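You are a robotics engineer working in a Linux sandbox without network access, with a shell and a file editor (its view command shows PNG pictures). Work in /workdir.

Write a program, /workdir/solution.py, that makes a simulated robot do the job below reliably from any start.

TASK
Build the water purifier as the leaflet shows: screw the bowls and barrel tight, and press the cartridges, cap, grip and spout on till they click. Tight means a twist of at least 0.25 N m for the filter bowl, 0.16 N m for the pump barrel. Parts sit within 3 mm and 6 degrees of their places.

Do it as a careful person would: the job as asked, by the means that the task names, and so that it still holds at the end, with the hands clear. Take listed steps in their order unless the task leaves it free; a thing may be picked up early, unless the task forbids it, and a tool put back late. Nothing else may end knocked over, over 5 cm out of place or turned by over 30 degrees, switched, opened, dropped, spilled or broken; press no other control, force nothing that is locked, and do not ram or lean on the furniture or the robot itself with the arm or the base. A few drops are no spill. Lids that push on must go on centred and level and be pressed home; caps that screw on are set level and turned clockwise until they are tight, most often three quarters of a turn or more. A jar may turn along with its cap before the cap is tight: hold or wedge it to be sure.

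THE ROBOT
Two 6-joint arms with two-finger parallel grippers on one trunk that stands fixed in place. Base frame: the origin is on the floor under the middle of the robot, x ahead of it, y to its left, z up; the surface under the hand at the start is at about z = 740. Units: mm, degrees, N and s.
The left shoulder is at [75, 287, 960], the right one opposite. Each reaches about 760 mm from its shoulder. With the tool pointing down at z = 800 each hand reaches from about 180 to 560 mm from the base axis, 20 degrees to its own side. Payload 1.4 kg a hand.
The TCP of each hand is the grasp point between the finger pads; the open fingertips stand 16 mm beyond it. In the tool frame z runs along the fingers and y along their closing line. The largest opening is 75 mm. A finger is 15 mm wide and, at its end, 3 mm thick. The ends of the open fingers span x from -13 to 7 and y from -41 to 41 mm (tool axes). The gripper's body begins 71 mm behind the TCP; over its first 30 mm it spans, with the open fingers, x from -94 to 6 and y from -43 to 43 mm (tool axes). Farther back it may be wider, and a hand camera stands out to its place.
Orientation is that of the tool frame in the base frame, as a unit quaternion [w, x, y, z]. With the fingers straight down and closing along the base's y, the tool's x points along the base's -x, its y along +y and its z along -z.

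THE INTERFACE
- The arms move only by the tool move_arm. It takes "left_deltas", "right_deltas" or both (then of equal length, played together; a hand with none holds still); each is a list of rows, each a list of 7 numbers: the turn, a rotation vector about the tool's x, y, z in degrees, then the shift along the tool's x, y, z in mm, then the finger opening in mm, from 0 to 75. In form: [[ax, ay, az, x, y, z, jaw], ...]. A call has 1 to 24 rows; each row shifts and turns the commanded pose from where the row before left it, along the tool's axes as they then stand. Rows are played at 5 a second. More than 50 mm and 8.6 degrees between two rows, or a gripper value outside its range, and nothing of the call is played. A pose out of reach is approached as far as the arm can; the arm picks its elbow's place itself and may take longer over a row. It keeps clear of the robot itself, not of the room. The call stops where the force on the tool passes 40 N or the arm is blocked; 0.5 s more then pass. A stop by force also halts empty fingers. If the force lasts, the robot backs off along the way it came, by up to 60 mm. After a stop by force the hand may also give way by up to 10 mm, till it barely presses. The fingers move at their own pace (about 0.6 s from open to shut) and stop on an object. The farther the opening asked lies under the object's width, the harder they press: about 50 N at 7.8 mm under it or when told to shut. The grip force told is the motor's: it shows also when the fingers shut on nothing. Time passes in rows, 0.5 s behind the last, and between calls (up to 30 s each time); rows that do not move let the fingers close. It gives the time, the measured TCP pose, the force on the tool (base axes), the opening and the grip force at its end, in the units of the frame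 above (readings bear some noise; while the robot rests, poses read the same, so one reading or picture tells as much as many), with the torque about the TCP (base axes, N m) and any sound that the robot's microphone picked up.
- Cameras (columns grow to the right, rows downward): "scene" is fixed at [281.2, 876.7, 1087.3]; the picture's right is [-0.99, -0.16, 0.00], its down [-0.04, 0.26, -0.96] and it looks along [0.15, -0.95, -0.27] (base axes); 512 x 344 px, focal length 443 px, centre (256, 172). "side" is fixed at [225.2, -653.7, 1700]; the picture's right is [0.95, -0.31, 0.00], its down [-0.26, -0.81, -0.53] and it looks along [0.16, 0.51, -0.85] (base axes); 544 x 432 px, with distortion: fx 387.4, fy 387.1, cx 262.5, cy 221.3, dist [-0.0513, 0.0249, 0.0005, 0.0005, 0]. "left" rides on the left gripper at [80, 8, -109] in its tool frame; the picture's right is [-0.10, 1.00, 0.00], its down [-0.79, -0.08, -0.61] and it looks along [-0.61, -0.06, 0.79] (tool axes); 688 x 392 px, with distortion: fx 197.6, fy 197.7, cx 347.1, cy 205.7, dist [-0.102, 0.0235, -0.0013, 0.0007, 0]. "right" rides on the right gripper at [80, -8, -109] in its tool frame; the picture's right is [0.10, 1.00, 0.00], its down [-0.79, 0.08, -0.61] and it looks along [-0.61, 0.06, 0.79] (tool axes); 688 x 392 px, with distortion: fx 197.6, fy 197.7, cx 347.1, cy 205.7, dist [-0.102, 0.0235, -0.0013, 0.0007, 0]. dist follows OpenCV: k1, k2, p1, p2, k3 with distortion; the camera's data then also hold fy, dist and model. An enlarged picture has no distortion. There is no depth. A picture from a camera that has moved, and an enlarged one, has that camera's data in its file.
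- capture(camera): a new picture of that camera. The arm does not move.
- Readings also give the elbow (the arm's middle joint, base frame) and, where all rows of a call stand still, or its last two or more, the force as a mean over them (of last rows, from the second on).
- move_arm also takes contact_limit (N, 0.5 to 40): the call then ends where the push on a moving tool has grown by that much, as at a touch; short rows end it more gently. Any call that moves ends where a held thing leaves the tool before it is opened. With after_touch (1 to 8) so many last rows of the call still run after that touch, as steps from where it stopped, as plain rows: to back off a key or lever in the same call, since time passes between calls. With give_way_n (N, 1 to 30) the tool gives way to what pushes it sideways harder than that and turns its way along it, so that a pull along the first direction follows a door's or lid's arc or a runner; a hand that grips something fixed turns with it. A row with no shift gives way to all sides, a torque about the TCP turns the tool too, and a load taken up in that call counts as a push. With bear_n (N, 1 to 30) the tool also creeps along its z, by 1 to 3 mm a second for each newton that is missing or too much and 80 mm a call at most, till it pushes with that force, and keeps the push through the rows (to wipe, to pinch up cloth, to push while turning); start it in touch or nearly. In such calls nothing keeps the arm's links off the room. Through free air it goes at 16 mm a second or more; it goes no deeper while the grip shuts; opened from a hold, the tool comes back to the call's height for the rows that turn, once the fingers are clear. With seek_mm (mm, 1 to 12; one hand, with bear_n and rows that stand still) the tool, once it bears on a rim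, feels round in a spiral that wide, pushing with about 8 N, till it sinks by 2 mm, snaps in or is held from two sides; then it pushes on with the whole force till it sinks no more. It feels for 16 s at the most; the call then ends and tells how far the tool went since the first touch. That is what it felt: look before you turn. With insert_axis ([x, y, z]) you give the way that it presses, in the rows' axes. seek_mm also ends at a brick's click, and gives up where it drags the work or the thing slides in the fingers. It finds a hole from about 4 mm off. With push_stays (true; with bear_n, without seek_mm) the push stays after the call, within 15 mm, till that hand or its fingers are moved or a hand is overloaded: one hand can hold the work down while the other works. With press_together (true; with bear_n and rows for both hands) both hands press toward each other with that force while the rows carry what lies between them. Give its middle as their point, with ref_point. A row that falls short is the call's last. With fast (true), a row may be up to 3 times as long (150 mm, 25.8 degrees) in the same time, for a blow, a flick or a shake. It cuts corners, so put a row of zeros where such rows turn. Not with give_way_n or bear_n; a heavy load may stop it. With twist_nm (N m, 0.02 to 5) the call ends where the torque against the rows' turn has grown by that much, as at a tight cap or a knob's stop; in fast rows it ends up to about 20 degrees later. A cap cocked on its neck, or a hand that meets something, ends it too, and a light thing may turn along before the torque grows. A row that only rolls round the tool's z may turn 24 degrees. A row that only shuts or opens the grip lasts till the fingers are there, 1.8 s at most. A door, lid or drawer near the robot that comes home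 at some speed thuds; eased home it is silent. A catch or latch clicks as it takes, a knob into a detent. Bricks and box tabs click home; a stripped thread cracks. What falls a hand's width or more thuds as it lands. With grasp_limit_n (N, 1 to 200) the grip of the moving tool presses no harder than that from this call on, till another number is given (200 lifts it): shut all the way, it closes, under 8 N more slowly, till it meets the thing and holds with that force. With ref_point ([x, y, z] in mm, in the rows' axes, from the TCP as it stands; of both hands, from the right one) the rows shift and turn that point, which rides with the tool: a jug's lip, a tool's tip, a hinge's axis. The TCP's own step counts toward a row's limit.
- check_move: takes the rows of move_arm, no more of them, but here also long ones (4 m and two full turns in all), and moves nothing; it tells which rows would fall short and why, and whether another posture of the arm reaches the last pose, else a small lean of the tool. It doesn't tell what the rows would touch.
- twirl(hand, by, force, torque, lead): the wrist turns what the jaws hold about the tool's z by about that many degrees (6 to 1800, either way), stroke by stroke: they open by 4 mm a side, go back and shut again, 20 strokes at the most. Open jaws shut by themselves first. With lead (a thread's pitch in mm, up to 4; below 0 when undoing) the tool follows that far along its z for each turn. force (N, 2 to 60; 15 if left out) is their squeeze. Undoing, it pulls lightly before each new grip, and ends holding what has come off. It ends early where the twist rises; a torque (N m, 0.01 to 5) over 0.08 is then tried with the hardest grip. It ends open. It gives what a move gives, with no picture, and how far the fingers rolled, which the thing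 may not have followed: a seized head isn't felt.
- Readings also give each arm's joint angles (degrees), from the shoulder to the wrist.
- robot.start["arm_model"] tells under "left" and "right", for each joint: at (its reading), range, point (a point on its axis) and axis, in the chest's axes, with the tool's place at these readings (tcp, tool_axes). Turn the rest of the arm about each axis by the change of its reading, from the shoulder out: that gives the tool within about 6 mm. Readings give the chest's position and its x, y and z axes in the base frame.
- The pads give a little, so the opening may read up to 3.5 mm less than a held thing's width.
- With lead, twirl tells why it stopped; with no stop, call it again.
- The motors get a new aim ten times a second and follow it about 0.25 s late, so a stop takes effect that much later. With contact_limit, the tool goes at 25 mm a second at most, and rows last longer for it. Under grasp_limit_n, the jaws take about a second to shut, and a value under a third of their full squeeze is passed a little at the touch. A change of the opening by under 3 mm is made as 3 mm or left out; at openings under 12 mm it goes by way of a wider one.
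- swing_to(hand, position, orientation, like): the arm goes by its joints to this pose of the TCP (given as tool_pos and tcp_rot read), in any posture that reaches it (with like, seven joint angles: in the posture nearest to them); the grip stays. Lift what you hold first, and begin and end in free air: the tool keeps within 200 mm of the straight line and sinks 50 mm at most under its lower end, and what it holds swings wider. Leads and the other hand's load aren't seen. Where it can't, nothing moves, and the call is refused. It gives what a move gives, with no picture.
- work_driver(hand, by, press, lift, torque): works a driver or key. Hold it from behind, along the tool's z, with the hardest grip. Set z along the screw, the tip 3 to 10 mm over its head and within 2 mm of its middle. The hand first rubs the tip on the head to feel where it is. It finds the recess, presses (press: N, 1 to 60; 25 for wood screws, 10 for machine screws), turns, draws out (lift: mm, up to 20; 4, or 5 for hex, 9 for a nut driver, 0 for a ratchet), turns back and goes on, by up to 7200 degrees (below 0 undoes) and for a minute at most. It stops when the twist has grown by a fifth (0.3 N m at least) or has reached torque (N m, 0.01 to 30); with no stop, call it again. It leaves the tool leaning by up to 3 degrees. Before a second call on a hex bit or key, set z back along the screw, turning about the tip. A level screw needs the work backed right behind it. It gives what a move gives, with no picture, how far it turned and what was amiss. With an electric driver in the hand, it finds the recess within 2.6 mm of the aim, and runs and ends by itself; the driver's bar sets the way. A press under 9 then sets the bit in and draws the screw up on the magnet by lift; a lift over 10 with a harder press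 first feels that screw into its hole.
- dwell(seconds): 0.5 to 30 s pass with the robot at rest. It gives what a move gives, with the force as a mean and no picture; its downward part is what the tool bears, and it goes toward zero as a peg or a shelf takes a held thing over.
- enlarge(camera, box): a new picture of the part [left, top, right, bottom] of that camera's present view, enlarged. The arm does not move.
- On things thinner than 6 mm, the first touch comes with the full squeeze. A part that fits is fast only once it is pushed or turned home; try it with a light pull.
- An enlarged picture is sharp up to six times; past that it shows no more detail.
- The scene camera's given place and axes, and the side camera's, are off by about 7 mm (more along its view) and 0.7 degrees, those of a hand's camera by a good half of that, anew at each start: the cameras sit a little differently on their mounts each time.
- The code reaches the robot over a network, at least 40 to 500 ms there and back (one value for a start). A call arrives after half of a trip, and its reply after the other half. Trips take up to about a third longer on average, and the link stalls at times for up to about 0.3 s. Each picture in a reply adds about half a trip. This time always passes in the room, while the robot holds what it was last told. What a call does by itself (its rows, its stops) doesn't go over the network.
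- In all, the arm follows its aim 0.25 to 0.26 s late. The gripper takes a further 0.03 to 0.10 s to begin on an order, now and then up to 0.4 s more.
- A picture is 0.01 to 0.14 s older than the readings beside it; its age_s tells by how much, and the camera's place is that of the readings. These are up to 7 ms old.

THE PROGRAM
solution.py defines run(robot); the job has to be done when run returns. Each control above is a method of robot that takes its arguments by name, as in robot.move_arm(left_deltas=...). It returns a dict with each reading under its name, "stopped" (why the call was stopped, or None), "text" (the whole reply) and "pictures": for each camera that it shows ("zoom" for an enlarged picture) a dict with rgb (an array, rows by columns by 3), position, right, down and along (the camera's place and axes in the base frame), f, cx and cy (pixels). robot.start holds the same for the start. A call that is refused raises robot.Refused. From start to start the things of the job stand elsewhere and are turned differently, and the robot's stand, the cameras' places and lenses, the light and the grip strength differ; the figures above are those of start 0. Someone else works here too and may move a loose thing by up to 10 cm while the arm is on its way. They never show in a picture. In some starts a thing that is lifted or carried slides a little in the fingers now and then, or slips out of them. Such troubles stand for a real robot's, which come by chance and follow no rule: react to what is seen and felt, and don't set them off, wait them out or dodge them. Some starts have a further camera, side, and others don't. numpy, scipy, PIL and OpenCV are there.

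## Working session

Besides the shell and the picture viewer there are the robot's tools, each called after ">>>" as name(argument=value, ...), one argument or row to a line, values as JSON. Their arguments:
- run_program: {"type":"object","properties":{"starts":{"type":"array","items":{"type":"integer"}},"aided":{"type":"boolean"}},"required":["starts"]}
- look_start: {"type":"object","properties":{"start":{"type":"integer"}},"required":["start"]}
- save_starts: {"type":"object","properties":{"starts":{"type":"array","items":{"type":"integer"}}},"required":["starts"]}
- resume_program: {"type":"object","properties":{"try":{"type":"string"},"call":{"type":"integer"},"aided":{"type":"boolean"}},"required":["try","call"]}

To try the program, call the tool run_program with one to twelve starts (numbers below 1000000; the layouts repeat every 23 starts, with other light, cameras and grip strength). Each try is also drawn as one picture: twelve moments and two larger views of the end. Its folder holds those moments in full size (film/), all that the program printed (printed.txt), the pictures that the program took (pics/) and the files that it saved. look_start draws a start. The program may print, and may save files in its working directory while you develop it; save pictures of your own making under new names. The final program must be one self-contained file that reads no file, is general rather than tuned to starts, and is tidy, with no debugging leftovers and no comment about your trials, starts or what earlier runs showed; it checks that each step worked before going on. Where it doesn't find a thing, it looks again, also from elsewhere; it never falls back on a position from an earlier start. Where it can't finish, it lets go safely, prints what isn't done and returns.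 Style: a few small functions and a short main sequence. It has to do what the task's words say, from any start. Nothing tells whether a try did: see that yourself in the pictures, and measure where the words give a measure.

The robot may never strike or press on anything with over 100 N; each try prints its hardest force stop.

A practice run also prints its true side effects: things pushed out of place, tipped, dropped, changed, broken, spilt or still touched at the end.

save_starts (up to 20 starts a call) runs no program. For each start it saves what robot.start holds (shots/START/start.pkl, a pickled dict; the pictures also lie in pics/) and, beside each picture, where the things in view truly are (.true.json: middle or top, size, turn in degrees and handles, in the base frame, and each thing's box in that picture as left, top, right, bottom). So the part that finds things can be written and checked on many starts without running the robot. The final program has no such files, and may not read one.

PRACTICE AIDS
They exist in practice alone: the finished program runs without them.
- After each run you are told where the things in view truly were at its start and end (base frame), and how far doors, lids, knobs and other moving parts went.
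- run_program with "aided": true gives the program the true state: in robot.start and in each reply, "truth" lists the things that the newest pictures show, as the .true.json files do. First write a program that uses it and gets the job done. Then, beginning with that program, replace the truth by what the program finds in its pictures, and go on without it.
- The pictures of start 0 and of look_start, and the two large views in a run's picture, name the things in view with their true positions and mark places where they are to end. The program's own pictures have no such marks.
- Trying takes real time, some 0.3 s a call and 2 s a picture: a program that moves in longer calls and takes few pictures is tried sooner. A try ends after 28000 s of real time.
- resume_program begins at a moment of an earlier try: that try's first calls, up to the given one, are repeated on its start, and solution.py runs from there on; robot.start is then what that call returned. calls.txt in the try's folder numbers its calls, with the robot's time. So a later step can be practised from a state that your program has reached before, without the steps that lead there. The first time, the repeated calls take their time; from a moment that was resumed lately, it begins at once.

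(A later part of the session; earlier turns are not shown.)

```bash
cd /workdir; cat src/f_bench.py src/g_find.py src/h_plan.py
```

```text
# ---------------------------------------------------------------- free ways

class Relief:
    """The heights of all that stands on the table, grown sideways by several margins."""
    MARGINS, CORNER, CELL = np.array([2, 6, 10, 16]), np.array([-600, -900]), 2

    def __init__(self, things):
        heights = np.zeros((900, 520), np.float32)
        for points in sorted((apply(pose, piece.skin) for shape, pose in things for piece in shape.pieces), key=lambda p: p[:, 2].max()):
            cv2.fillConvexPoly(heights, cv2.convexHull(self.cells(points)), points[:, 2].max())
        self.heights = np.array([cv2.dilate(heights, cv2.getStructuringElement(cv2.MORPH_ELLIPSE, (m + 1, m + 1))) for m in self.MARGINS])

    def cells(self, points):
        return np.clip(np.int32((points[..., :2] - self.CORNER) / self.CELL + .5), 0, [519, 899]).astype(np.int32)

    def clearance(self, points):
        """About how far each set of points keeps from everything, up to the widest margin."""
        x, y = np.moveaxis(self.cells(points), -1, 0)
        over = (points[..., 2] - self.heights[:, y, x]).min(-1).T
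        return np.maximum(over, [-np.inf, *self.MARGINS[:-1]]).min(-1).clip(max=self.MARGINS[-1])


class Bench:
    """The two arms and all that is known to be on the table."""

    def __init__(self, robot):
        self.arms, self.parts = [Arm(robot, 'left'), Arm(robot, 'right')], purifier_parts()
        self.fixtures, self.rng = [(BASE, np.eye(4))], np.random.default_rng(0)

    def missing(self):
        return [part for part in self.parts if part.pose is None and part not in [arm.part for arm in self.arms]]

    def things(self, but=None, seated=()):
        """The shapes and poses of all but one part, with some of the parts thought to be on their seats."""
        return self.fixtures + [(part.shape, part.seat if part in seated else part.pose) for part in self.parts
                                if part.pose is not None and part is not but]

    def solids(self, but=None):
        return np.vstack([shape.solids @ inv(pose) for shape, pose in self.things(but)])

    def relief(self, but=None, seated=()):
        return Relief([*self.things(but, seated), (PLINTH, shift(*self.arms[0].stand[:2]))])

    def distance(self, points):
        """How far the points are from the nearer shoulder."""
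        return np.min([norm(points[..., :2] - arm.shoulder[:2], axis=-1) for arm in self.arms], 0)


PLINTH = Shape(Box((-100, -435, 0), (172, 435, 125), GREY))
FOREARM_POINTS = Cylinder(42, 120, 265, GREY, shift(x=-60)).points(24)
WRIST_POINTS = Cylinder(36, -105, 36, GREY, rot('y', 90)).points(24)


def clearances(arm, relief, poses, gap):
    """How far the fingers, and the rest of the arm, keep from everything at these poses of the tool."""
    elbow, wrist, tool = links(arm.side, arm.joints(poses))
    rest = np.hstack([apply(poses, HAND_POINTS), apply(poses @ inv(tool) @ elbow, FOREARM_POINTS),
                      apply(poses @ inv(tool) @ wrist, WRIST_POINTS)])
    return relief.clearance(apply(poses, finger_points(gap))), relief.clearance(rest)


def travel(bench, arm, goal):
    """Takes the hand up, across by the joints and down to the goal, clear of everything; the other arm makes way."""
    other = bench.arms[arm.side > 0]
    if other.part is None and abs(other.q - parking(other)).max() > 10 and abs(arm.q - parking(arm)).max() < 10:
        travel(bench, other, other.pose_at(parking(other)))
    arm.fix = np.eye(4)
    relief, here = bench.relief(), arm.pose

    def gaps(poses):
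        load = [relief.clearance(apply(poses @ arm.hold, arm.part.shape.skin))] if arm.part else []
        return np.min([*clearances(arm, relief, poses, arm.jaw), *load], 0)

    def exits(T):
        """Ways up from a pose into the free, leaning toward the shoulder where the reach is short."""
        inward = unit((arm.shoulder - T[:3, 3]) * [1, 1, 0])
        ways = [straight(T, shift(*z * (Z + lean * inward)) @ T) for z in range(0, 241, 30) for lean in (0, .5, 1.2)[:3 if z else 1]]
        ways = [(way[-1], gaps(way)) for way in ways if arm.room(way[-1]) > 0]
        return [end for end, gap in ways if gap[-1] > 15 and gap.min() >= gap[0] - 1]

    ends = sorted(itertools.product(exits(here), exits(goal)), key=lambda ends: norm((ends[0] - here)[:3, 3]) + norm((ends[1] - goal)[:3, 3]))
    for via, (a, b) in itertools.product(([], [parking(arm)], [parking(arm) * [0, 1, 1, 0, 0, 0]]), ends):
        stops = [arm.joints(a), *via, arm.joints(b)]
        across = np.vstack([np.linspace(p, q, 24) for p, q in zip(stops, stops[1:])])
        if gaps(arm.pose_at(across)).min() > 15:
            return checked(arm, arm.follow([arm.joints(straight(here, a)), across, arm.joints(straight(b, goal))], 30))
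    raise Failed(f'the {arm.name} arm has no free way')


def checked(arm, reply):
    if reply['stopped']:
        raise Failed(f'the {arm.name} arm was stopped: {reply["stopped"]}')
    return reply


# ---------------------------------------------------------------- finding the parts

# A colour: the mix of log red, green and blue in which it stands out from the table, and by how much at least.
TONES = {'blue': ((-1, 0, 1), .6), 'grey': ((-1, 0, 1), .13), 'red': ((.5, -1, .5), .15), 'brass': ((.5, .5, -1), .3)}


def colour_patches(view, grid, known):
    """Maps, on a grid of points over the table, of what is blue, red, brass or grey and not among the known solids."""
    points = grid.reshape(-1, 3)
    seen = view.sees(points)
    seen[seen] = ~hidden(points[seen], view.pose[:3, 3], known - [0, 0, 0, 4])
    seen = seen.reshape(grid.shape[:2])
    r, g, b = np.moveaxis(2 * np.log(sample(view.image, view.project(grid))), -1, 0)
    tones = np.dstack([b - r, (r + b) / 2 - g])
    tones = (tones - np.median(tones[seen], axis=0)) * seen[..., None]
    wood = cv2.medianBlur(np.uint8(128 + 100 * tones[..., 0] * (abs(tones[..., 0]) < .6)), 65) / 100 - 1.28
    cold, red = tones[..., 0] - wood, tones[..., 1]
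    masks = (('blue', cold > .85, 8, 1), ('red', (red > .17) & (cold < 0), 7, 8), ('brass', (red < -.09) & (cold < -.25), 4, 1.6),
             ('grey', (cold > .17) & (cold < .85), 6, 1))
    return {colour: gain * cv2.GaussianBlur(np.float32(mask & seen), (0, 0), blur) for colour, mask, blur, gain in masks}


def mark_strength(part, pose, view):
    """How plainly, from 0 to 1, the picture shows the part's mark at the end where that pose has it."""
    (low, high, cue, contrast), length, radius = part.mark, 2 * part.shape.middle[2], part.shape.pieces[0].radius
    around = radius * rot('z', azimuth(apply(inv(pose), view.pose[:3, 3])) + np.arange(-50, 51, 2))[:, :3, 0]
    values = []
    for levels in (np.linspace(low, high, 12), length - np.linspace(low, high, 12)):
        pixels = view.project(apply(pose, around + levels[:, None, None] * Z))
        across = np.log(sample(view.image, pixels).mean((0, 2)))
        values.append(across.mean() if cue == 'light' else .2 * np.log(abs(np.diff(across, 2)).mean()))
    return np.clip((values[0] - values[1]) / contrast, .1, 1)


def colour_match(part, pose, view):
    """How well the part's outline at that pose sets off its colour from what lies around it."""
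    (tone, margin), mask = TONES[part.colour], np.zeros(view.rgb.shape[:2], np.uint8)
    for piece in part.shape.pieces:
        cv2.fillConvexPoly(mask, cv2.convexHull(np.int32(view.project(apply(pose, piece.skin)))), 1)
    away = cv2.distanceTransform(1 - mask, cv2.DIST_L2, 3) * view.local(apply(pose, part.shape.middle))[2] / view.f
    tones = 2 * np.log(view.image) @ tone
    inside, outside = tones[mask > 0], tones[(away > 2) & (away < 9)]
    if not (len(inside) and len(outside)):
        return 0
    limit = np.percentile(outside, 40) + margin
    return min(np.mean(inside > limit) / part.fill, 1) * np.mean(outside < limit)


def judged(part, guess, view, expected):
    """The resting pose next to the guess that best suits the picture, and how well it does, from 0 to 1.

    Colour counts less for a part that is expected there, for standing steel mirrors the table.
    """
    pose, met = fit(part.shape, guess, [view], [.4, .4, 6, 5, 5, 1.5], 9)
    return pose, met * max(colour_match(part, pose, view), .6 * expected) * (mark_strength(part, pose, view) if part.mark else 1)


def identify(part, view, spot):
    """The best of all resting poses near the spot."""
    found, expected = [], part.last_seen is not None and norm(spot - part.last_seen) < 160
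    for rest in part.rests:
        upright = abs(rest[2, 2]) > .9
        poses = shift(*spot[:2]) @ rot('z', np.arange(0, 360, 360 if upright else 12)) @ rest
        for guess in search(part.shape, poses, view, 40):
            found.append(judged(part, guess, view, expected))
            if part.mark and not upright:
                found.append(judged(part, twist([0, 0, 180, 0, 0, 0], apply(found[-1][0], part.shape.middle)) @ found[-1][0], view, expected))
    return max(((pose, score * view.sees(apply(pose, part.shape.skin)).mean() ** 2) for pose, score in found), key=lambda f: f[1])


def sightings(bench, arm, centre, wanted):
    """Looks closely at each patch round the centre that has a wanted part's colour; gives (score, name, pose) for each."""
    grid = centre + np.stack(np.meshgrid(*[np.arange(-260, 261, 2.)] * 2, [15]), -1)[:, :, 0]
    inside = (grid[..., 0] - arm.stand[0] > 200) & (bench.distance(grid) < 760)
    view, found = arm.look(apply(arm.pose @ arm.mount, [(-1.1, -.8, 1), (1.1, .3, 1)])), []
    spots = [(guess[:3, 3], [part]) for part in wanted if part.name == 'barrel' and part.last_seen is not None
             for guess in search(BARREL, shift(*(centre + 70 * circle(4)).T), view, 70, 2)]
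    for colour, patches in colour_patches(view, grid, bench.solids()).items():
        kinds, patches = {part.name: part for part in wanted if part.colour == colour}, patches * inside
        while kinds and patches.max() > .55:
            spots.append((grid.reshape(-1, 3)[patches.argmax()], kinds.values()))
            patches[norm(grid - spots[-1][0], axis=-1) < 55] = 0
    for spot, kinds in spots:
        close = arm.look(spot + [(-70, -70, 0), (-70, 70, 0), (70, -70, 0), (70, 70, 0), (0, 0, 115)])
        found += [(score, part.name, pose) for part in kinds for pose, score in [identify(part, close, spot)]]
    return found


def assign(bench, found, least):
    """Gives the missing parts the best sightings that no other part has taken."""
    for score, name, pose in sorted(found, key=lambda f: -f[0]):
        part = next((part for part in bench.missing() if part.name == name), None)
        if part and score > least:
            others = [other.middle for other in bench.parts if other.pose is not None]
            if all(norm(apply(pose, part.shape.middle) - middle) > 32 for middle in others):
                part.pose = pose


def survey(bench, hint=None):
    """Looks over the table, from one place after another, till no part is missing."""
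    stand, found = bench.arms[0].stand * [1, 1, 0], []
    spots = [stand + (x, y * side, 0) for side in (1, -1) for x, y in ((600, 90), (600, 370), (340, 330), (330, 60))]
    if hint is not None:
        spots = [hint * [1, 1, 0]] + sorted(spots, key=lambda spot: norm(spot - hint))
    for choice in (0, 5, 20):
        for spot in spots:
            arm = bench.arms[int(spot[1] < stand[1])]
            postures = viewpoints(arm, spot, 330, 420, 2 * choice)
            travel(bench, arm, arm.pose_at(postures[choice % len(postures)]))
            found += sightings(bench, arm, spot, bench.missing())
            assign(bench, found, .5)
            if not bench.missing():
                return
        assign(bench, found, .27)
        if not bench.missing():
            return
    raise Failed('not to be found: ' + ', '.join(part.name for part in bench.missing()))


# ---------------------------------------------------------------- planning the grasps

HOVER, SLACK = 50, 14


def tool_costs(arm, relief, tools, gap, lift=HOVER, slope=.2):
    """What it costs to come down to each of these poses of the tool; infinite where the arm can't.

    slope: how far the fingers' closing line may be off the level.
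    """
    costs = np.full(tools.shape[:-2], np.inf)
    able = (tools[..., 2, 2] < -.1) & (abs(tools[..., 2, 1]) < slope)
    able[able] = np.minimum(arm.room(tools[able]), arm.room(shift(z=lift) @ tools[able])) > 1
    if able.any():
        fingers, rest = clearances(arm, relief, tools[able], min(gap, OPEN))
        cost = 1 + 3 / arm.room(tools[able]) + 8 / (fingers + 3).clip(.1) + 10 / rest.clip(.1) + 4 * tools[able][:, 2, 1] ** 2
        costs[able] = np.where((fingers > -2) & (rest > 3), cost, np.inf)
    return costs


def grasp_costs(arm, relief, part, pose, lift=HOVER, slope=.2):
    """The costs of all grasps of the part at that pose."""
    costs = np.full(part.clear.shape, np.inf)
    for hold, clear in enumerate(part.clear):
        costs[hold, clear] = tool_costs(arm, relief, pose @ part.grasps[hold, clear], part.widths[hold] + SLACK, lift, slope) + part.depths[hold] / 8
    return costs


def fitting_costs(part, grasps):
    """A slanting hand, high on the part, sees and reaches best when the part is fitted."""
    tilt = np.degrees(np.arctan2(-grasps[..., 2, 0], -grasps[..., 2, 2]))
    height = (part.spots[:, 2, 3].max() - grasps[..., 2, 3]).clip(0)
    able = (tilt > 8) & ((tilt < 70) & (norm(grasps[..., :2, 3], axis=-1) < 16) if part.keyed else tilt < 56)
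    return np.where(able, ((tilt - 32) / 14) ** 2 + height / 20, np.inf)


def any_spin(part, costs):
    """A round part may be turned about its axis as one likes."""
    return costs if part.keyed else costs.min(-1, keepdims=True) + 0 * SPINS


def resting_places(bench, reliefs, part, count=40):
    """Free places on the table, within easy reach, to set the part down on."""
    places = []
    for _ in range(2000):
        rest = part.rests[bench.rng.integers(len(part.rests))]
        spot = bench.arms[0].stand[:2] + bench.rng.uniform([290, -420], [500, 420])
        pose = shift(*spot) @ rot('z', bench.rng.uniform(0, 360)) @ rest
        points = apply(pose, part.shape.skin)
        if len(places) < count and points[:, 2].min() < 2 and all(relief.clearance(points * [1, 1, 0] + 17 * Z) >= 16 for relief in reliefs):
            places.append(pose)
    return places


class Plan:
    """The cheapest ways to a part's seat, by way of resting places where the grasp has to change.

    relief: what stands on the table now. later: the same once the part's turn has come.
    onward: for each arm and grasp, the cost of the rest of the way. from_there: the same for each of the places.
    """

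    def __init__(self, bench, part):
        self.arms, self.part, self.relief = bench.arms, part, bench.relief(part)
        self.later = relief = bench.relief(part, seated=bench.parts[:bench.parts.index(part)])
        self.places = resting_places(bench, [self.relief, relief], part)
        seat = np.min([[grasp_costs(arm, relief, part, part.seat @ rot('z', spin), part.entry + 12) + abs(spin) / 30 for arm in bench.arms]
                       for spin in (range(-135, 136, 15) if part.keyed else [0])], 0) + fitting_costs(part, part.grasps)
        costs = np.array([[grasp_costs(arm, relief, part, pose, slope=.6 if part.keyed else .2) for arm in bench.arms] for pose in self.places])
        self.onward = any_spin(part, seat + 8 / (np.isfinite(seat).sum(-1, keepdims=True) + 1))
        for _ in range(3):
            self.from_there = (costs + self.onward).min((1, 2, 3, 4))
            self.onward = np.minimum(self.onward, (any_spin(part, costs).T + self.from_there).T.min(0))

    def first_grasp(self, relief):
        """The best way to pick the part up: cost, arm, grasp, opening, and how far askew the fingers shut."""
        part, ways = self.part, []
        kinds = [(0, SLACK), (0, SLACK / 2)] + [(askew, slack) for askew in (12, -12, 22, -22, 35, -35, 50, -50)
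                                                for slack in (SLACK + abs(askew) / 2, OPEN) if abs(part.pose[2, 2]) < .5]
        for (arm, onward), (askew, slack), hold in itertools.product(zip(self.arms, self.onward), kinds, range(len(part.widths))):
            pose, gap = turned(part, hold, askew), min(part.widths[hold] + slack, OPEN)
            able = part.clear[hold] & np.isfinite(onward[hold])
            tools = pose @ part.grasps[hold, able]
            costs = tool_costs(arm, relief, tools, gap, slope=.85) + onward[hold, able]
            if askew:
                near = np.isfinite(costs)
                costs[near] += np.where(within(apply(inv(tools[near]) @ part.pose, part.shape.skin), hand_solids(gap), 2.5), np.inf, 0)
                costs += 0 if relief.clearance(apply(pose, part.shape.skin) + 3 * Z) > 0 else np.inf
            if len(costs):
                extra = part.depths[hold] / 8 + (3 + abs(askew) / 8 if askew else SLACK / slack)
                ways.append(Grasp(costs.min() + extra, arm, hold, part.grasps[hold, able][costs.argmin()], gap, askew))
        return min(ways, key=lambda way: way.cost)

    def next_stop(self, arm, may_fit=True):
        """Where the held part had best go: whether to its seat, and the part's pose there."""
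        part, spins, gap = self.part, np.arange(-180, 180, 5), arm.gap + SLACK
        poses = np.array([part.seat, *self.places])[:, None] @ rot('z', spins)
        costs = np.r_[tool_costs(arm, self.relief, poses[:1] @ inv(arm.hold), gap, part.entry + 12) + fitting_costs(part, inv(arm.hold)),
                      tool_costs(arm, self.relief, poses[1:] @ inv(arm.hold), gap, slope=.85) + self.from_there[:, None]]
        if part.keyed:
            costs[0] += np.where(abs(spins) > 135, np.inf, abs(spins) / 30)
            costs[1:, spins != 0] = np.inf
        costs[0] += 0 if may_fit else np.inf
        best = np.unravel_index(costs.argmin(), costs.shape)
        if np.isinf(costs[best]):
            raise Failed(f'the {part.name} is held so that it can go nowhere')
        return best[0] == 0, poses[best]


Grasp = collections.namedtuple('Grasp', 'cost arm hold tool gap askew')


def turned(part, hold, askew):
    """The part's pose once the fingers, shutting askew, have turned it about the place of their hold."""
    return twist([0, 0, askew, 0, 0, 0], (part.pose @ part.spots[hold])[:3, 3]) @ part.pose


def across_hook(grasps):
    """Whether the pads lie on both sides of the spout's hook, so that they fix its turn."""
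    return (abs(grasps[..., 1, 1]) > .99) & (grasps[..., 2, 3] > 65)


def turning_grasp(bench, part, turn):
    """The grasp of a part that stands on its place with which it can be taken through the most of that turn."""
    relief = bench.relief(part)
    costs = np.array([[grasp_costs(arm, relief, part, part.pose @ rot('z', spin), 8 if spin else HOVER) for arm in bench.arms]
                      for spin in np.linspace(0, turn, 2 + int(abs(turn) / 10))])
    costs = costs[0] + np.maximum.accumulate(costs).clip(max=60).mean(0) + fitting_costs(part, part.grasps)
    costs += np.where(part.keyed & ~across_hook(part.grasps), np.inf, 0)
    arm, hold, *rest = np.unravel_index(costs.argmin(), costs.shape)
    return Grasp(costs.min(), bench.arms[arm], hold, part.grasps[hold][tuple(rest)], min(part.widths[hold] + SLACK, OPEN), 0)


def raking_stroke(bench, part):
    """The arm, and the first and last pose of its tool, for drawing the part closer."""
    relief, ways = bench.relief(part), []
    for arm, aside, tilt in itertools.product(bench.arms, range(-30, 31, 10), range(30, 66, 5)):
        lane = shift(*part.middle[:2]) @ rot('z', azimuth(part.middle - arm.shoulder) + aside)
        points = apply(inv(lane) @ part.pose, part.shape.skin)
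        points = points[abs(points[:, 1]) < 9]
        x, _, z = points[(points @ rot('y', -tilt)[:3, 0]).argmax()]
        for short, roll in itertools.product((0, 8, 16, 28), (-100, -90, -80, -65, 0, 65, 80, 90, 100)):
            tips = lane @ shift(x + 16 - short - np.array([0, 25, 38, 50]), 0, max(z - 14, 5))
            tools = tips @ rot('y', 180 - tilt) @ rot('z', roll) @ shift(-2, 0, -16)
            costs = np.maximum.accumulate(tool_costs(arm, relief, tools, 0, slope=1)) + [np.inf, 8, 4, 0]
            ways.append((costs.min() + short / 3 + tilt / 20 + abs(aside) / 20, arm, tools[0], tools[costs.argmin()]))
    cost, arm, start, end = min(ways, key=lambda way: way[0])
    note('rake', cost=cost, arm=arm.name, q=arm.joints(start), tip=apply(start, 16 * Z) - part.middle, tilt=angle(-Z, start[:3, 2]), way=norm(start - end))
    if np.isinf(cost):
        raise Failed(f'the {part.name} is out of reach')
    return arm, start, end
```

```bash
cd /workdir; cat src/i_hands.py src/j_fit.py src/k_main.py
```

```text
# ---------------------------------------------------------------- picking up and setting down

def box_round(shape, pose, margin):
    points = apply(pose, shape.skin)
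    return np.vstack([points[::3] + margin * way for way in (X, Y, Z, -X, -Y, -Z)])


def look_again(bench, arm, part):
    """Measures from close by where the resting part is; gives how far off it was, or marks it as missing."""
    view = arm.look(box_round(part.shape, part.pose, 18)).behind(bench.solids(but=part))
    yaws = (0,) if abs(part.pose[2, 2]) > .9 else (-14, -7, 0, 7, 14)
    guesses = search(part.shape, [twist([0, 0, yaw, 0, 0, 0], part.middle) @ part.pose for yaw in yaws], view, 20)
    pose, score = max((judged(part, guess, view, True) for guess in guesses), key=lambda f: f[1])
    note('look_again', view, part.shape, pose, score=score, off=untwist(pose @ inv(part.pose), part.middle))
    if score < .2:
        part.pose, part.last_seen = None, part.middle
        survey(bench, part.last_seen)
        return np.inf
    off, part.pose = norm(apply(pose, part.shape.skin) - apply(part.pose, part.shape.skin), axis=1).max(), pose
    return off


def measure_hold(arm, view=None):
    """Measures how the held part sits between the fingers; gives the share of its edges that are met."""
    view = copy.copy(view or arm.look(box_round(arm.part.shape, arm.pose @ arm.hold, 8)))
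    view.pose, before = arm.mount, arm.anchor
    stays = fit(arm.part.shape, before, [view], [.3, 1, .3, .6, .3, .6], 6, False)
    slid = [fit(arm.part.shape, twist([0, turn, 0, x, 0, z]) @ before, [view], [1, 3, 1, 3, .6, 3], 12, False)
            for turn, x, z in ((0, 0, 0), (0, -5, 0), (0, 5, 0), (0, 0, -5), (0, 0, 5), (-7, 0, 0), (7, 0, 0))]
    best = max(slid, key=lambda f: f[1] - abs(untwist(f[0] @ inv(before))) @ [.02, .02, .02, .01, .01, .01])
    if best[1] - abs(untwist(best[0] @ inv(before))) @ [.02, .02, .02, .01, .01, .01] > stays[1] + .04:
        arm.anchor, stays = best[0], best
    arm.hold, met = stays
    note('hold', view, arm.part.shape, arm.hold, met=met, off=untwist(arm.hold @ inv(before), apply(before, np.zeros(3))))
    return met


def take(bench, part, grasp, look):
    """Grips the part; False where a look shows it elsewhere than was thought."""
    note('grasp', part=part.name, cost=grasp.cost, arm=grasp.arm.name, hold=grasp.hold, askew=grasp.askew, gap=grasp.gap,
         tilt=np.degrees(np.arctan2(-grasp.tool[2, 0], -grasp.tool[2, 2])))
    if np.isinf(grasp.cost):
        raise Failed(f'the {part.name} cannot be reached')
    arm, arm.jaw = grasp.arm, grasp.gap
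    travel(bench, arm, shift(z=HOVER) @ turned(part, grasp.hold, grasp.askew) @ grasp.tool)
    if look(bench, arm, part) > 16:
        return False
    tool = turned(part, grasp.hold, grasp.askew) @ grasp.tool
    arm.move(shift(z=35) @ tool @ shift(z=-12))
    arm.move(shift(z=8) @ tool @ shift(z=-10), 10)
    if look(bench, arm, part) > 16:
        return False
    tool = turned(part, grasp.hold, grasp.askew) @ grasp.tool
    reply = arm.move(tool, 6)
    note('at grasp', off=untwist(inv(tool) @ arm.pose), stopped=reply['stopped'])
    if reply['stopped'] or norm((arm.pose - tool)[:3, 3]) > 9:
        raise Failed(f'the hand does not get down to the {part.name}')
    arm.part, arm.hold = part, inv(arm.pose) @ turned(part, grasp.hold, grasp.askew)
    arm.hold[1, 3] -= (arm.hold @ grasp.tool)[1, 3]
    arm.anchor, part.pose = arm.hold, None
    arm.grip(0, grasp_limit_n=part.squeeze)
    note('gripped', gap=arm.gap, width=part.widths[grasp.hold])
    return True


def let_go(arm, pose):
    """Opens the fingers and lifts the hand off the part, which stays at that pose."""
    arm.part.pose, arm.part = pose, None
    arm.grip(min(arm.gap + SLACK + 2, OPEN))
    back = arm.pose @ shift(z=-20)
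    ways = [arm.joints(np.r_[straight(arm.pose, via), straight(via, shift(z=HOVER - 10) @ via)]) for via in (back, arm.pose)]
    arm.follow(ways[int(np.isnan(ways[0]).any())], 12)


def set_down(bench, arm, pose):
    travel(bench, arm, shift(z=25) @ pose @ inv(arm.hold))
    measure_hold(arm)
    arm.move(shift(z=6) @ pose @ inv(arm.hold), 10)
    arm.push(shift(z=-4) @ pose @ inv(arm.hold), pose[:3, 3], 1)
    note('set down', off=untwist(inv(pose) @ arm.pose @ arm.hold))
    let_go(arm, pose)


def rake(bench, part):
    """Draws a part that lies too far off for a grasp toward the robot, with the shut fingers laid over it."""
    arm, start, end = raking_stroke(bench, part)
    arm.jaw = 0
    travel(bench, arm, shift(z=HOVER) @ start)
    if look_again(bench, arm, part) < 5:
        arm.move(shift(z=HOVER - 15) @ start, 8)
        arm.follow([arm.joints(straight(a, b)) for a, b in ((arm.pose, start), (start, end), (end, shift(z=HOVER) @ end))], 5)
        part.pose, part.last_seen = None, part.middle
        survey(bench, part.last_seen)
        note('raked', by=part.middle - part.last_seen)


def pick_up(bench, plan):
    """Lifts the plan's part and gives the arm that holds it; or None where it first had to be raked or found again."""
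    grasp = plan.first_grasp(plan.relief)
    if np.isinf(grasp.cost):
        rake(bench, plan.part)
    elif take(bench, plan.part, grasp, look_again):
        checked(grasp.arm, grasp.arm.move(shift(z=HOVER) @ grasp.arm.pose, 12))
        measure_hold(grasp.arm)
        return grasp.arm


def fetch(bench, part):
    """Tells whether the part can be reached when its turn comes; if not, moves it to a handier place."""
    plan = Plan(bench, part)
    handy = np.isfinite(plan.first_grasp(plan.later).cost)
    if not handy and (arm := pick_up(bench, plan)):
        set_down(bench, arm, plan.next_stop(arm, may_fit=False)[1])
    return handy


def bring(bench, part):
    """Takes the part, by way of the table where the grasp has to change, to over its seat.

    Gives the arm and the seat, turned to suit that arm.
    """
    for _ in range(10):
        plan = Plan(bench, part)
        if arm := pick_up(bench, plan):
            to_seat, pose = plan.next_stop(arm)
            if to_seat:
                travel(bench, arm, shift(z=part.entry + 18) @ pose @ inv(arm.hold))
                return arm, pose
            set_down(bench, arm, pose)
    raise Failed(f'the {part.name} could not be got hold of')


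# ---------------------------------------------------------------- fitting the parts

PITCH = 3


class Assembly:
    """The base with all that has been fitted to it, as one rigid thing."""

    def __init__(self, bench, middle):
        self.things, self.middle = [(BASE, np.eye(4))] + [(part.shape, part.pose) for part in bench.parts if part.fitted], middle

    def edges(self, pose, eye):
        return np.vstack([shape.edges(pose @ place, eye) for shape, place in self.things])


def sight(bench, arm, mouth, also=None):
    """Corrects the hand's pose, and the hold of its part, from one picture of the place that the part goes onto."""
    part, points = arm.part, np.vstack([mouth - 20 * Z + 42 * circle(8), mouth + 32 * circle(8)])
    shown = [box_round(part.shape, arm.pose @ arm.hold, 6)] if part else [box_round(also.shape, also.pose, 15)] if also else []
    view = arm.look(np.vstack([points, *shown]))
    screens = [bench.solids()]
    if part:
        measure_hold(arm, view.behind(screens[0]))
        screens.append(part.shape.solids @ inv(arm.pose @ arm.hold))
    seen, met = fit(Assembly(bench, mouth), np.eye(4), [view.behind(np.vstack(screens))], [.4, .4, .4, 3, 3, 3], 14)
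    note('sight', view.behind(np.vstack(screens)), Assembly(bench, mouth), seen, met=met, off=untwist(seen, mouth))
    arm.fix = inv(seen) @ arm.fix
    view.pose = arm.pose @ arm.mount
    return view


def line_up(bench, arm, goal, mouth, tolerance):
    """Brings the held part, or the empty tool, to the goal as the camera sees it; tolerance is in mm along the goal's x and y."""
    off = np.zeros(6)
    for attempt in range(12):
        hold = arm.hold if arm.part else np.eye(4)
        arm.land(shift(*off[3:] * .35 * (attempt > 1)) @ shift(z=4 * (attempt == 0)) @ goal @ inv(hold), mouth)
        sight(bench, arm, mouth)
        off = untwist(arm.pose @ (arm.hold if arm.part else hold) @ inv(goal), mouth)
        note('line up', off=off)
        if attempt and norm((off[3:] @ goal[:3, :2]) / tolerance) < 1 + attempt / 10 and norm(off[:2]) < 1.5 and abs(off[5]) < 2.5:
            return
    raise Failed('the hand could not be lined up')


def see_seal(bench, arm, part, boss):
    """Measures how the seal hangs on its boss; gives the height of its highest place over its seat."""
    view = sight(bench, arm, apply(boss, 20 * Z)).behind(BASE.solids)
    guesses = [boss @ shift(z=z) @ rot('z', a) @ rot('x', 14 * (a < 360)) for z in (0, 5, 10, 15) for a in range(0, 361, 90)]
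    part.pose, met = max((fit(SEAL, guess, [view], [8, 8, 1, 2, 2, 5], 10) for guess in guesses), key=lambda f: f[1])
    note('seal', view, SEAL, part.pose, met=met, at=apply(inv(boss) @ part.pose, 2 * Z), tilt=angle(part.pose[:3, 2], Z), az=azimuth(part.pose[:3, 2]))
    if met < .6 or norm((part.pose - boss)[:2, 3]) > 4:
        part.pose, part.placed, part.last_seen = None, False, part.middle
        raise Failed('the seal is not on its boss')
    return apply(inv(boss) @ part.pose, 24 * circle(12))[:, 2].max()


def lay_seal(bench, arm, seat):
    line_up(bench, arm, seat, seat[:3, 3], .7)
    arm.part.pose, arm.part.placed, arm.part = shift(z=-6) @ seat, True, None
    arm.grip(13)
    arm.move(shift(z=25) @ arm.pose, 10)


def work_seal_down(bench, arm, part):
    """Presses the seal down its boss with both fingertips, one of them on its high side."""
    boss = part.seat @ shift(z=-22)
    for _ in range(7):
        height = see_seal(bench, arm, part, boss)
        if height < 1.5:
            return True
        rise = -(rot('z', SPINS)[:, :3, 0] @ part.pose[:3, 2])
        tools = boss @ rot('z', SPINS) @ shift(np.clip(25 * rise, -5, 5), 0, 4) @ rot('y', 180 - TILTS[:, None]) @ shift(-6, 0, -16)
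        costs = tool_costs(arm, bench.relief(part), tools, 47, 45) + abs(TILTS[:, None] - 20) / 10 + 40 * abs(rise)
        tool, arm.jaw = tools[np.unravel_index(costs.argmin(), costs.shape)], 47
        arm.move(shift(z=42) @ tool)
        line_up(bench, arm, shift(z=max(height, 14) + 4) @ tool, apply(boss, 22 * Z), [2.5, .6])
        arm.push(tool, boss[:3, 3], 20, 4)
        arm.move(shift(z=42) @ tool, 10)


def held_seat(arm):
    """The held part's seat, turned as the part now is."""
    return arm.part.seat @ rot('z', azimuth((inv(arm.part.seat) @ arm.pose @ arm.hold)[:3, 0]))


def held_height(arm):
    return (arm.pose @ arm.hold - arm.part.seat)[2, 3]


def enter(bench, arm, seat, mouth_height, tolerance):
    """Lines the held part up and lets it down with a light push, till it has passed the mouth."""
    mouth = apply(seat, mouth_height * Z)
    if held_height(arm) > mouth_height + 30:
        checked(arm, arm.move(shift(z=mouth_height + 21) @ seat @ inv(arm.hold), 10))
    for beyond in (0, 0, .8, -.8, 1.6, -1.6, 2.4, -2.4):
        aside = beyond * unit((mouth - (arm.pose @ arm.mount)[:3, 3]) * [1, 1, 0])
        line_up(bench, arm, shift(*aside + (mouth_height + 4) * Z) @ seat, mouth, tolerance)
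        arm.push(shift(*aside + max(mouth_height - 16, -3) * Z) @ seat @ inv(arm.hold), mouth, 5)
        sight(bench, arm, mouth)
        note('entered', off=untwist(arm.pose @ arm.hold @ inv(seat), seat[:3, 3]), mouth=mouth_height)
        if held_height(arm) < mouth_height - 2:
            return
    raise Failed(f'the {arm.part.name} does not go on')


def press_home(bench, arm):
    """Presses the part down till it clicks."""
    seat = held_seat(arm)
    if not arm.part.fast:
        arm.push(shift(z=-20) @ seat @ inv(arm.hold), seat[:3, 3], 32)


def swivel(bench, arm):
    """Turns the spout in its socket, as far as this grasp allows, and presses it home once it points the right way."""
    part = arm.part
    for _ in range(4 * (across_hook(inv(arm.hold)) and not part.fast)):
        sight(bench, arm, part.seat[:3, 3])
        arm.hold = arm.hold @ rot('z', azimuth(arm.hold[1, :3] * np.sign(arm.hold[1, 1])) - 90)
        seat = shift(z=held_height(arm)) @ held_seat(arm)
        turn = azimuth((inv(seat) @ part.seat)[:3, 0])
        note('swivel', turn=turn, off=untwist(arm.pose @ arm.hold @ inv(part.seat), part.seat[:3, 3]))
        if abs(turn) < 1.5:
            return press_home(bench, arm)
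        tools = seat @ rot('z', np.linspace(0, turn, 2 + int(abs(turn) / 3))[1:]) @ inv(arm.hold)
        able = np.cumprod(np.isfinite(tool_costs(arm, bench.relief(), tools, arm.gap + SLACK, 8))) > 0
        if not able.any():
            return
        arm.follow(arm.joints(tools[able]), 10, twist_nm=.6)


def lower_piston(bench, arm):
    seat = held_seat(arm)
    checked(arm, arm.move(shift(z=8) @ seat @ inv(arm.hold), 8))
    arm.push(shift(z=-3) @ seat @ inv(arm.hold), seat[:3, 3], 4)
    arm.part.fast = True


class Strokes:
    """Turns the tool about the axis of a part that is screwed on; angles count from the seat, anticlockwise."""

    def __init__(self, bench, arm):
        self.arm, self.seat, self.height, self.grasp, self.droop = arm, held_seat(arm), held_height(arm), inv(arm.hold), arm.droop
        angles = np.arange(-180, 180, 3)
        tools = self.tools(angles)
        able = np.isfinite(tool_costs(arm, bench.relief(), tools, OPEN, -self.height - 2)) & (arm.room(tools) > 7) | (abs(angles) < 9)
        self.first, self.last = angles[~able & (angles > 0)].min() - 6, angles[~able & (angles < 0)].max() + 12

    def tools(self, angles):
        return shift(z=self.height) @ self.seat @ rot('z', angles) @ self.grasp

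    @property
    def angle(self):
        return azimuth((inv(self.seat) @ self.arm.pose @ inv(self.grasp))[:3, 0])

    def aims(self, angles, force):
        q = self.arm.joints(shift(z=self.droop) @ self.tools(angles))
        return [q + self.arm.strain(q, self.seat[:3, 3], -force * Z) for q in q]

    def turn(self, end, force, **options):
        """Turns on to that angle while pushing down; tells whether it got there."""
        aims = self.aims(np.linspace(self.angle, end, 60), force)
        self.arm.lean(aims[1])
        self.arm.q = aims[1]
        return not self.arm.follow(aims[2:], 26, False, **options)['stopped']

    def resists(self, torque):
        """Turns on degree by degree; tells whether the twist rises to that much."""
        twists = [0]
        for aim in self.aims(self.angle - np.arange(1, 9), 2):
            self.arm.lean(aim)
            twists.append(self.arm.torque[2])
            note('creep', angle=self.angle, tz=twists[-1], f=self.arm.force)
            if np.mean(twists[-2:]) > torque:
                return True
        return False

    def regrip(self):
        """Opens the fingers, goes back round and grips again."""
        arm, part = self.arm, self.arm.part
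        arm.lean(arm.joints(shift(z=self.droop) @ arm.pose))
        part.pose, arm.part = shift(z=self.height) @ self.seat, None
        arm.grip(OPEN)
        self.turn(self.first, 0)
        self.droop += (self.tools(self.first) - arm.pose)[2, 3]
        part.pose, arm.part = None, part
        arm.grip(0)


def see_placed(bench, arm, part):
    """Measures how high and how turned a part stands on its place; gives by how much that has changed."""
    view = sight(bench, arm, apply(part.seat, part.shape.middle * Z), part).behind(bench.solids(but=part))
    upright = part.seat @ rot('z', azimuth((inv(part.seat) @ part.pose)[:3, 0]))
    fits = [(*fit(part.shape, shift(z=z) @ upright @ rot('z', spin), [view], [.5, .5, 5, .5, .5, 4], 10, False), abs(spin) / 200)
            for z in (0, 4, 8) for spin in (range(-60, 61, 15) if part.keyed else [0])]
    pose, met, _ = max(fits, key=lambda f: f[1] - f[2])
    note('placed', view, part.shape, pose, met=met, off=untwist(pose @ inv(part.seat), part.seat[:3, 3]))
    if met < .35:
        part.pose, part.placed, part.last_seen = None, False, part.middle
        raise Failed(f'the {part.name} is not on its place')
    change, part.pose = norm((pose - part.pose)[:3, 3]), pose if part.keyed else shift(z=(pose - upright)[2, 3]) @ upright
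    return change


def screw_on(bench, arm):
    """Turns the part clockwise on its thread, stroke by stroke, till it is tight."""
    part, strokes, stops = arm.part, Strokes(bench, arm), 0
    for _ in range(45):
        start, done = strokes.angle, strokes.turn(strokes.last, 3, twist_nm=part.torque + .08)
        note('stroke', start=start, end=strokes.angle, tz=arm.torque[2], f=arm.force, droop=strokes.droop, off=untwist(arm.pose @ inv(strokes.tools(strokes.angle)), arm.pose[:3, 3]))
        strokes.height = max(strokes.height - (start - strokes.angle) * PITCH / 360, 0)
        stops = 0 if done and arm.torque[2] < part.torque else stops + 1
        if stops and (strokes.resists(1.9 * part.torque) or stops > 2):
            part.fast = True
            break
        strokes.regrip()
    arm.lean(arm.joints(shift(z=strokes.droop) @ arm.pose))


# ---------------------------------------------------------------- the job

def get_ready(bench):
    """Calibrates both arms on the base and finds all parts and their stands."""
    for arm in bench.arms:
        swing(arm, parking(arm))
    for arm in bench.arms:
        arm.stand = bench.arms[0].stand
        calibrate(arm)
    survey(bench)
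    a, b, piston = (part.middle * [1, 1, 0] for part in bench.parts if part.name in ('seal', 'piston'))
    bench.fixtures += [(RACK, shift(*(a + b) / 2) @ rot('z', azimuth(a - b) - 90)), (HOLDER, shift(*piston))]


def place(bench, part):
    """Sets the part loosely on its place; gives the arm that did."""
    arm, seat = bring(bench, part)
    if part.name == 'seal':
        lay_seal(bench, arm, seat)
    else:
        for height, tolerance in part.mouths:
            enter(bench, arm, seat, height, tolerance)
        part.placed = True
    return arm


def turn_left(part):
    """How far a placed part has still to be turned."""
    return azimuth((inv(part.pose) @ part.seat)[:3, 0]) if part.keyed else -80 if part.torque else 0


def take_placed(bench, part):
    """Grips anew a part that stands loosely on its place; gives the arm that did."""
    if part.name == 'seal':
        return min(bench.arms, key=lambda arm: norm(arm.pose - part.seat))
    grasp = turning_grasp(bench, part, turn_left(part))
    if not take(bench, part, grasp, see_placed):
        raise Failed(f'the {part.name} has moved')
    return grasp.arm


def fasten(bench, arm, part):
    """Screws or presses a placed part home and lets it go; tells whether a look shows it there."""
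    if part.name == 'seal':
        return work_seal_down(bench, arm, part)
    (screw_on if part.torque else swivel if part.keyed else lower_piston if part.name == 'piston' else press_home)(bench, arm)
    let_go(arm, shift(z=0 if part.fast else held_height(arm)) @ held_seat(arm))
    see_placed(bench, arm, part)
    return part.fast and (part.pose - part.seat)[2, 3] < 2.5


def free_hands(bench):
    """After a mishap: leaves what a hand still holds on its place or on the table."""
    for arm in (arm for arm in bench.arms if arm.part):
        part, pose = arm.part, arm.pose @ arm.hold
        if part.placed or arm.gap < 2 and norm((pose - part.seat)[:2, 3]) < 12:
            part.placed = True
            let_go(arm, held_seat(arm))
        elif arm.gap < 2:
            part.last_seen, arm.part = apply(pose, part.shape.middle), None
        else:
            set_down(bench, arm, Plan(bench, part).next_stop(arm, may_fit=False)[1])


def install(bench, part):
    """Takes one part a step nearer to being fitted; tells whether it is."""
    arm = take_placed(bench, part) if part.placed else place(bench, part)
    part.fitted = fasten(bench, arm, part)
    return part.fitted


def persist(step, bench, part):
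    """Repeats a step till it tells that it is done; after a mishap it frees the hands and finds the part anew."""
    for _ in range(8):
        try:
            free_hands(bench)
            if part.pose is None:
                survey(bench, part.last_seen)
            if step(bench, part):
                return
        except Failed as failure:
            print(f'Trying again: {failure}.')
            note('RETRY', why=str(failure))
    raise Failed(f'the {part.name} could not be fitted')


def run(robot):
    bench = Bench(robot)
    try:
        get_ready(bench)
        for step, part in itertools.product((fetch, install), bench.parts):
            persist(step, bench, part)
        print('The purifier is built.')
    except Failed as failure:
        print(f'Stopped: {failure}. Not fitted:', ', '.join(part.name for part in bench.parts if not part.fitted))
    for arm in bench.arms:
        travel(bench, arm, arm.pose_at(parking(arm)))
```

```bash
cd /workdir; cat dev/harness.py dev/sm.py dev/lg.sh dev/build.sh solution.py; cat dev/dbg.py | head -60
```

```text
"""dev only: logging, checkpoints"""
from dbg import *
import core,os,traceback
class Proxy:
    def __init__(s,robot,n=0): s.__dict__.update(r=robot,n=n,t=0,last=None,start=robot.start,Refused=robot.Refused,trace=[],verbose=False,truth={})
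    def __getattr__(s,k):
        f=getattr(s.r,k)
        def g(**kw):
            s.n+=1;s.last=r=f(**kw);s.t=r.get('time_s',s.t)
            if k!='enlarge':
                x=r['text'];snd=[l for l in x.split('\n') if l.strip() and not l.startswith(('left','right','time_s','chest','stops so far'))]
                if s.verbose: note('TEXT',x=repr(x),keys=list(r))
                if r['stopped'] or snd: note('!',stopped=r['stopped'],sound=snd)
            if r.get('truth'): s.truth={**s.truth,**{(t['name'],i):t for n in {t['name'] for t in r['truth']} for i,t in enumerate(x for x in r['truth'] if x['name']==n)}}
            return r
        return g
P=[None];NP=[0]
def fmt(v):
    if isinstance(v,(float,np.floating)): return '%.2f'%v
    if isinstance(v,np.ndarray): return '['+' '.join('%.1f'%x for x in v.ravel())+']'
    return str(v)
def note(tag,view=None,shape=None,pose=None,**k):
    pic=''
    if view is not None:
        NP[0]+=1;pic=' #%d'%NP[0];os.makedirs('n',exist_ok=True)
        cv2.imwrite('n/%d.jpg'%NP[0],draw(view,shape,pose)[...,::-1] if shape is not None else view.rgb[...,::-1])
        pickle.dump((tag,view.rgb,view.f,view.centre,view.pose,view.screens,pose),open('n/%d.pkl'%NP[0],'wb'))
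    with open('log.txt','a') as f: f.write('%d %.0fs %s%s %s\n'%(P[0].n,P[0].t,tag,pic,' '.join(a+'='+fmt(b) for a,b in k.items())))
core.note=note
def start(robot):
    P[0]=Proxy(robot);return Bench(P[0])
def save(B,name):
    st=dict(n=P[0].n,arms=[{k:(B.parts.index(v) if k=='part' and v else v) for k,v in a.__dict__.items() if k!='robot'} for a in B.arms],
        parts=[(p.pose,p.fitted) for p in B.parts],more=[(p.placed,p.fast,p.last_seen) for p in B.parts],fixtures=[([k for k,v in vars(core).items() if v is s][0],p) for s,p in B.fixtures])
    pickle.dump(st,open(name+'.ck','wb'));note('checkpoint '+name)
def load(robot,path):
    st=pickle.load(open('/workdir/runs/'+path+'.ck','rb'))
    class R: start=pickle.load(open('/workdir/shots/0/start.pkl','rb'))
    B=Bench(R);P[0]=Proxy(robot or type('R',(),dict(start=None,Refused=None)),st['n'])
    for a,d in zip(B.arms,st['arms']):
        a.__dict__.update(d);a.robot=P[0]
        if a.part is not None: a.part=B.parts[a.part]
    for p,(pose,f) in zip(B.parts,st['parts']): p.pose,p.fitted=pose,f
    for p,m in zip(B.parts,st.get('more',[])): p.placed,p.fast,p.last_seen=m
    B.fixtures=[(getattr(core,k),p) for k,p in st['fixtures']]
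    return B
def snap(tag,cam='side'):
    note(tag);P[0].capture(camera=cam)
def guarded(f):
    def run(robot):
        try: f(robot)
        except Exception: note('EXC '+traceback.format_exc()[-700:]);print('EXC',traceback.format_exc()[-200:])
    return run
def getview(run,i):
    tag,rgb,f,c,pose,screens,p=pickle.load(open(f'/workdir/runs/{run}/n/{i}.pkl','rb'))
    return View(dict(rgb=rgb,f=f,cx=c[0]+.5,cy=c[1]+.5),pose,screens),p

def held_seat(B,arm):
    p=arm.part;return p.seat@rot('z',azimuth((inv(p.seat)@arm.pose@arm.hold)[:3,0])*(not p.keyed))

def tell(name):
    for k,t in P[0].truth.items():
        if name in k[0]: note('TRUTH',**{a:b for a,b in t.items() if a!='box'})

NOW=[None]
_note=note
def note(tag,*a,**k):
    _note(tag,*a,**k)
    if tag in('entered','placed','swivel') and NOW[0] and P[0].truth:
        T=P[0].truth
        for key,t in T.items():
            if key[0].endswith(NOW[0]) or NOW[0] in('cap','grip') and 'piston' in key[0]: _note('  true',n=key[0],c=t['centre'],yaw=t['yaw'],tilt=t['tilt'],z=t['foot_top_z'])
core.note=note
_persist=core.persist
def persist(step,B,p):
    NOW[0]=p.name
    if step.__name__=='install': note('=== '+p.name)
    _persist(step,B,p)
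    if step.__name__=='install': save(B,'done%d'%B.parts.index(p))
core.persist=persist
_ready=core.get_ready
def get_ready(B): _ready(B);save(B,'ready')
core.get_ready=get_ready
def whole(robot):
    P[0]=Proxy(robot);core.run(P[0]);note('END')
"""summary of whole runs: sm.py RUNNUMBER"""
import sys,glob,re
for f in sorted(glob.glob(f'/workdir/runs/{sys.argv[1]}_*/log.txt')):
    out=[];cur=None;C={}
    def flush(t):
        if cur: out.append('%s %ds %s'%(cur[0],t-cur[1],''.join('%s%d'%kv for kv in C.items())))
    for l in open(f):
        m=re.match(r'(\d+) (\d+)s (.*)',l)
        if not m: continue
        n,t,x=int(m[1]),int(m[2]),m[3]
        if cur is None: cur=('prep',0)
        if x.startswith('==='): flush(t);cur=('@%d %s'%(n,x[4:8]),t);C={}
        for k,s in (('g','gripped'),('r','rake '),('l','line up'),('e','entered'),('s','stroke'),('p','seal #'),('v','placed')):
            if x.startswith(s): C[k]=C.get(k,0)+1
        if x.startswith(('RETRY','EXC')) or x.startswith('!') and not re.search('snap|torque grew',x): out.append('[%d %s]'%(n,x[:110].replace('RETRY why=','')))
    flush(t);print(f.split('/')[-2],'|',' | '.join(out),'END' if x.startswith('END') else '...',t)
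#!/bin/sh
# lg.sh RUN from to [exclude regex]
awk -v a=$2 -v b=$3 '$1+0>=a && $1+0<=b' /workdir/runs/$1/log.txt | grep -Ev "^[0-9]+ [0-9]+s (${4:-sight|hold|push|line up|look_again|at grasp|creep})" | cut -c1-${W:-190}
#!/bin/sh
cat /workdir/src/[a-z]_*.py > /workdir/dev/core.py
echo '

def note(*a, **k): pass' >> /workdir/dev/core.py
import sys; sys.path.insert(0,'/workdir/dev')
from harness import *
run=guarded(whole)
from core import *
import pickle,time
from mont import mont
np.set_printoptions(precision=2,suppress=True,linewidth=170)
def pic_pose(p): return frame(Rotation.from_matrix(np.array([p['right'],p['down'],p['along']]).T),p['position'])
def draw(v,shape,pose,col=(255,255,0),im=None):
    im=v.rgb.copy() if im is None else im
    E=shape.edges(pose,v.pose[:3,3]);E=E[v.sees(E[:,:3])]
    for u in v.project(E[:,:3]): cv2.circle(im,(int(u[0]*16),int(u[1]*16)),12,col,-1,cv2.LINE_AA,4)
    return im
def show(ims,cols=2,scale=1.,out='/workdir/tmp/m1.png'): mont([i[...,::-1] for i in ims],out,cols,scale)
def load_arms(d,start=0):
    class R: start=pickle.load(open('/workdir/shots/0/start.pkl','rb'))
    A={}
    for n,st in d['arms'].items():
        a=Arm(R,n);a.__dict__.update(st);A[n]=a
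    return A
def load_views(path):
    d=pickle.load(open(path,'rb'));A=load_arms(d);V=[]
    for tag,n,q,gap,rgb,f,c in d['log']:
        a=A[n];v=View(dict(rgb=rgb,f=f,cx=c[0]+.5,cy=c[1]+.5),a.pose_at(q)@a.mount,hand_solids(gap)[:3]@a.mount);v.tag,v.arm,v.q=tag,a,q;V.append(v)
    return d,A,V
def plane(v,T,x0,x1,y0,y1,s=4,grid=10):
    xs,ys=np.arange(x0,x1,1/s),np.arange(y1,y0,-1/s);G=np.stack(np.meshgrid(xs,ys,[0]),-1)[:,:,0]
    im=sample(v.rgb,v.project(G@T[:3,:3].T+T[:3,3])).copy()
    for x in range(int(np.ceil(x0/grid))*grid,x1,grid):
        for y in range(int(np.ceil(y0/grid))*grid,y1,grid): cv2.circle(im,(int((x-x0)*s),int((y1-y)*s)),3 if x==y==0 else 1,(0,255,0),-1)
    return im

SH={'bowl seal':SEAL,'pump piston':PISTON,'sediment cartridge':cartridge(WHITE),'carbon cartridge':cartridge(BLACK),'filter bowl':BOWL,'pump barrel':BARREL,'barrel cap':CAP,'pump grip':GRIP,'purifier spout':SPOUT}
def true_pose(t,stand):
    S=SH[t['name']];c=np.array(t['centre'])+stand*[1,1,0]-[0,0,740]
    if t['tilt']<45: R=rot('z',t['yaw'])
    elif 'spout' in t['name']: R=rot('z',t['yaw']+180)@rot('x',-90)@rot('z',173)
    else: R=rot('z',t['yaw'])@rot('y',90)
    return shift(*c)@R@shift(*-S.middle)

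def true_bench(s,flip=0):
    import json,glob
    class R: start=pickle.load(open('/workdir/shots/0/start.pkl','rb'))
    B=Bench(R);seen={}
    for f in glob.glob(f'/workdir/shots/{s}/pics/*.true.json'):
        d=json.load(open(f)); d=d if isinstance(d,list) else d.get('things',d)
        for t in d: seen[(t['name'],tuple(t['centre']))]=t
    pis=[t for t in seen.values() if 'piston' in t['name']][0]['centre'];base=np.array([pis[0]-48,pis[1]-240,740.])
    for a in B.arms: a.stand=-base
    for t in seen.values():
        p=[p for p in B.parts if p.pose is None and p.name in(t['name'],t['name'].split()[-1])][0];c=t['centre']-base
        p.pose=shift(*c[:2])@rot('z',0 if t['tilt']<45 else t['yaw']+(-90 if p.keyed else 180*flip))@p.rests[int(p.keyed)]
        if p.name=='piston': B.fixtures+=[(HOLDER,shift(*c[:2])),(Shape(Box((-19.5,-19.5,0),(19.5,19.5,20),WOOD)),shift(c[0]+75,c[1]-70))]
    B.fixtures.append((RACK,shift(*((B.parts[0].middle+B.parts[1].middle)/2)[:2])))
    return B
```

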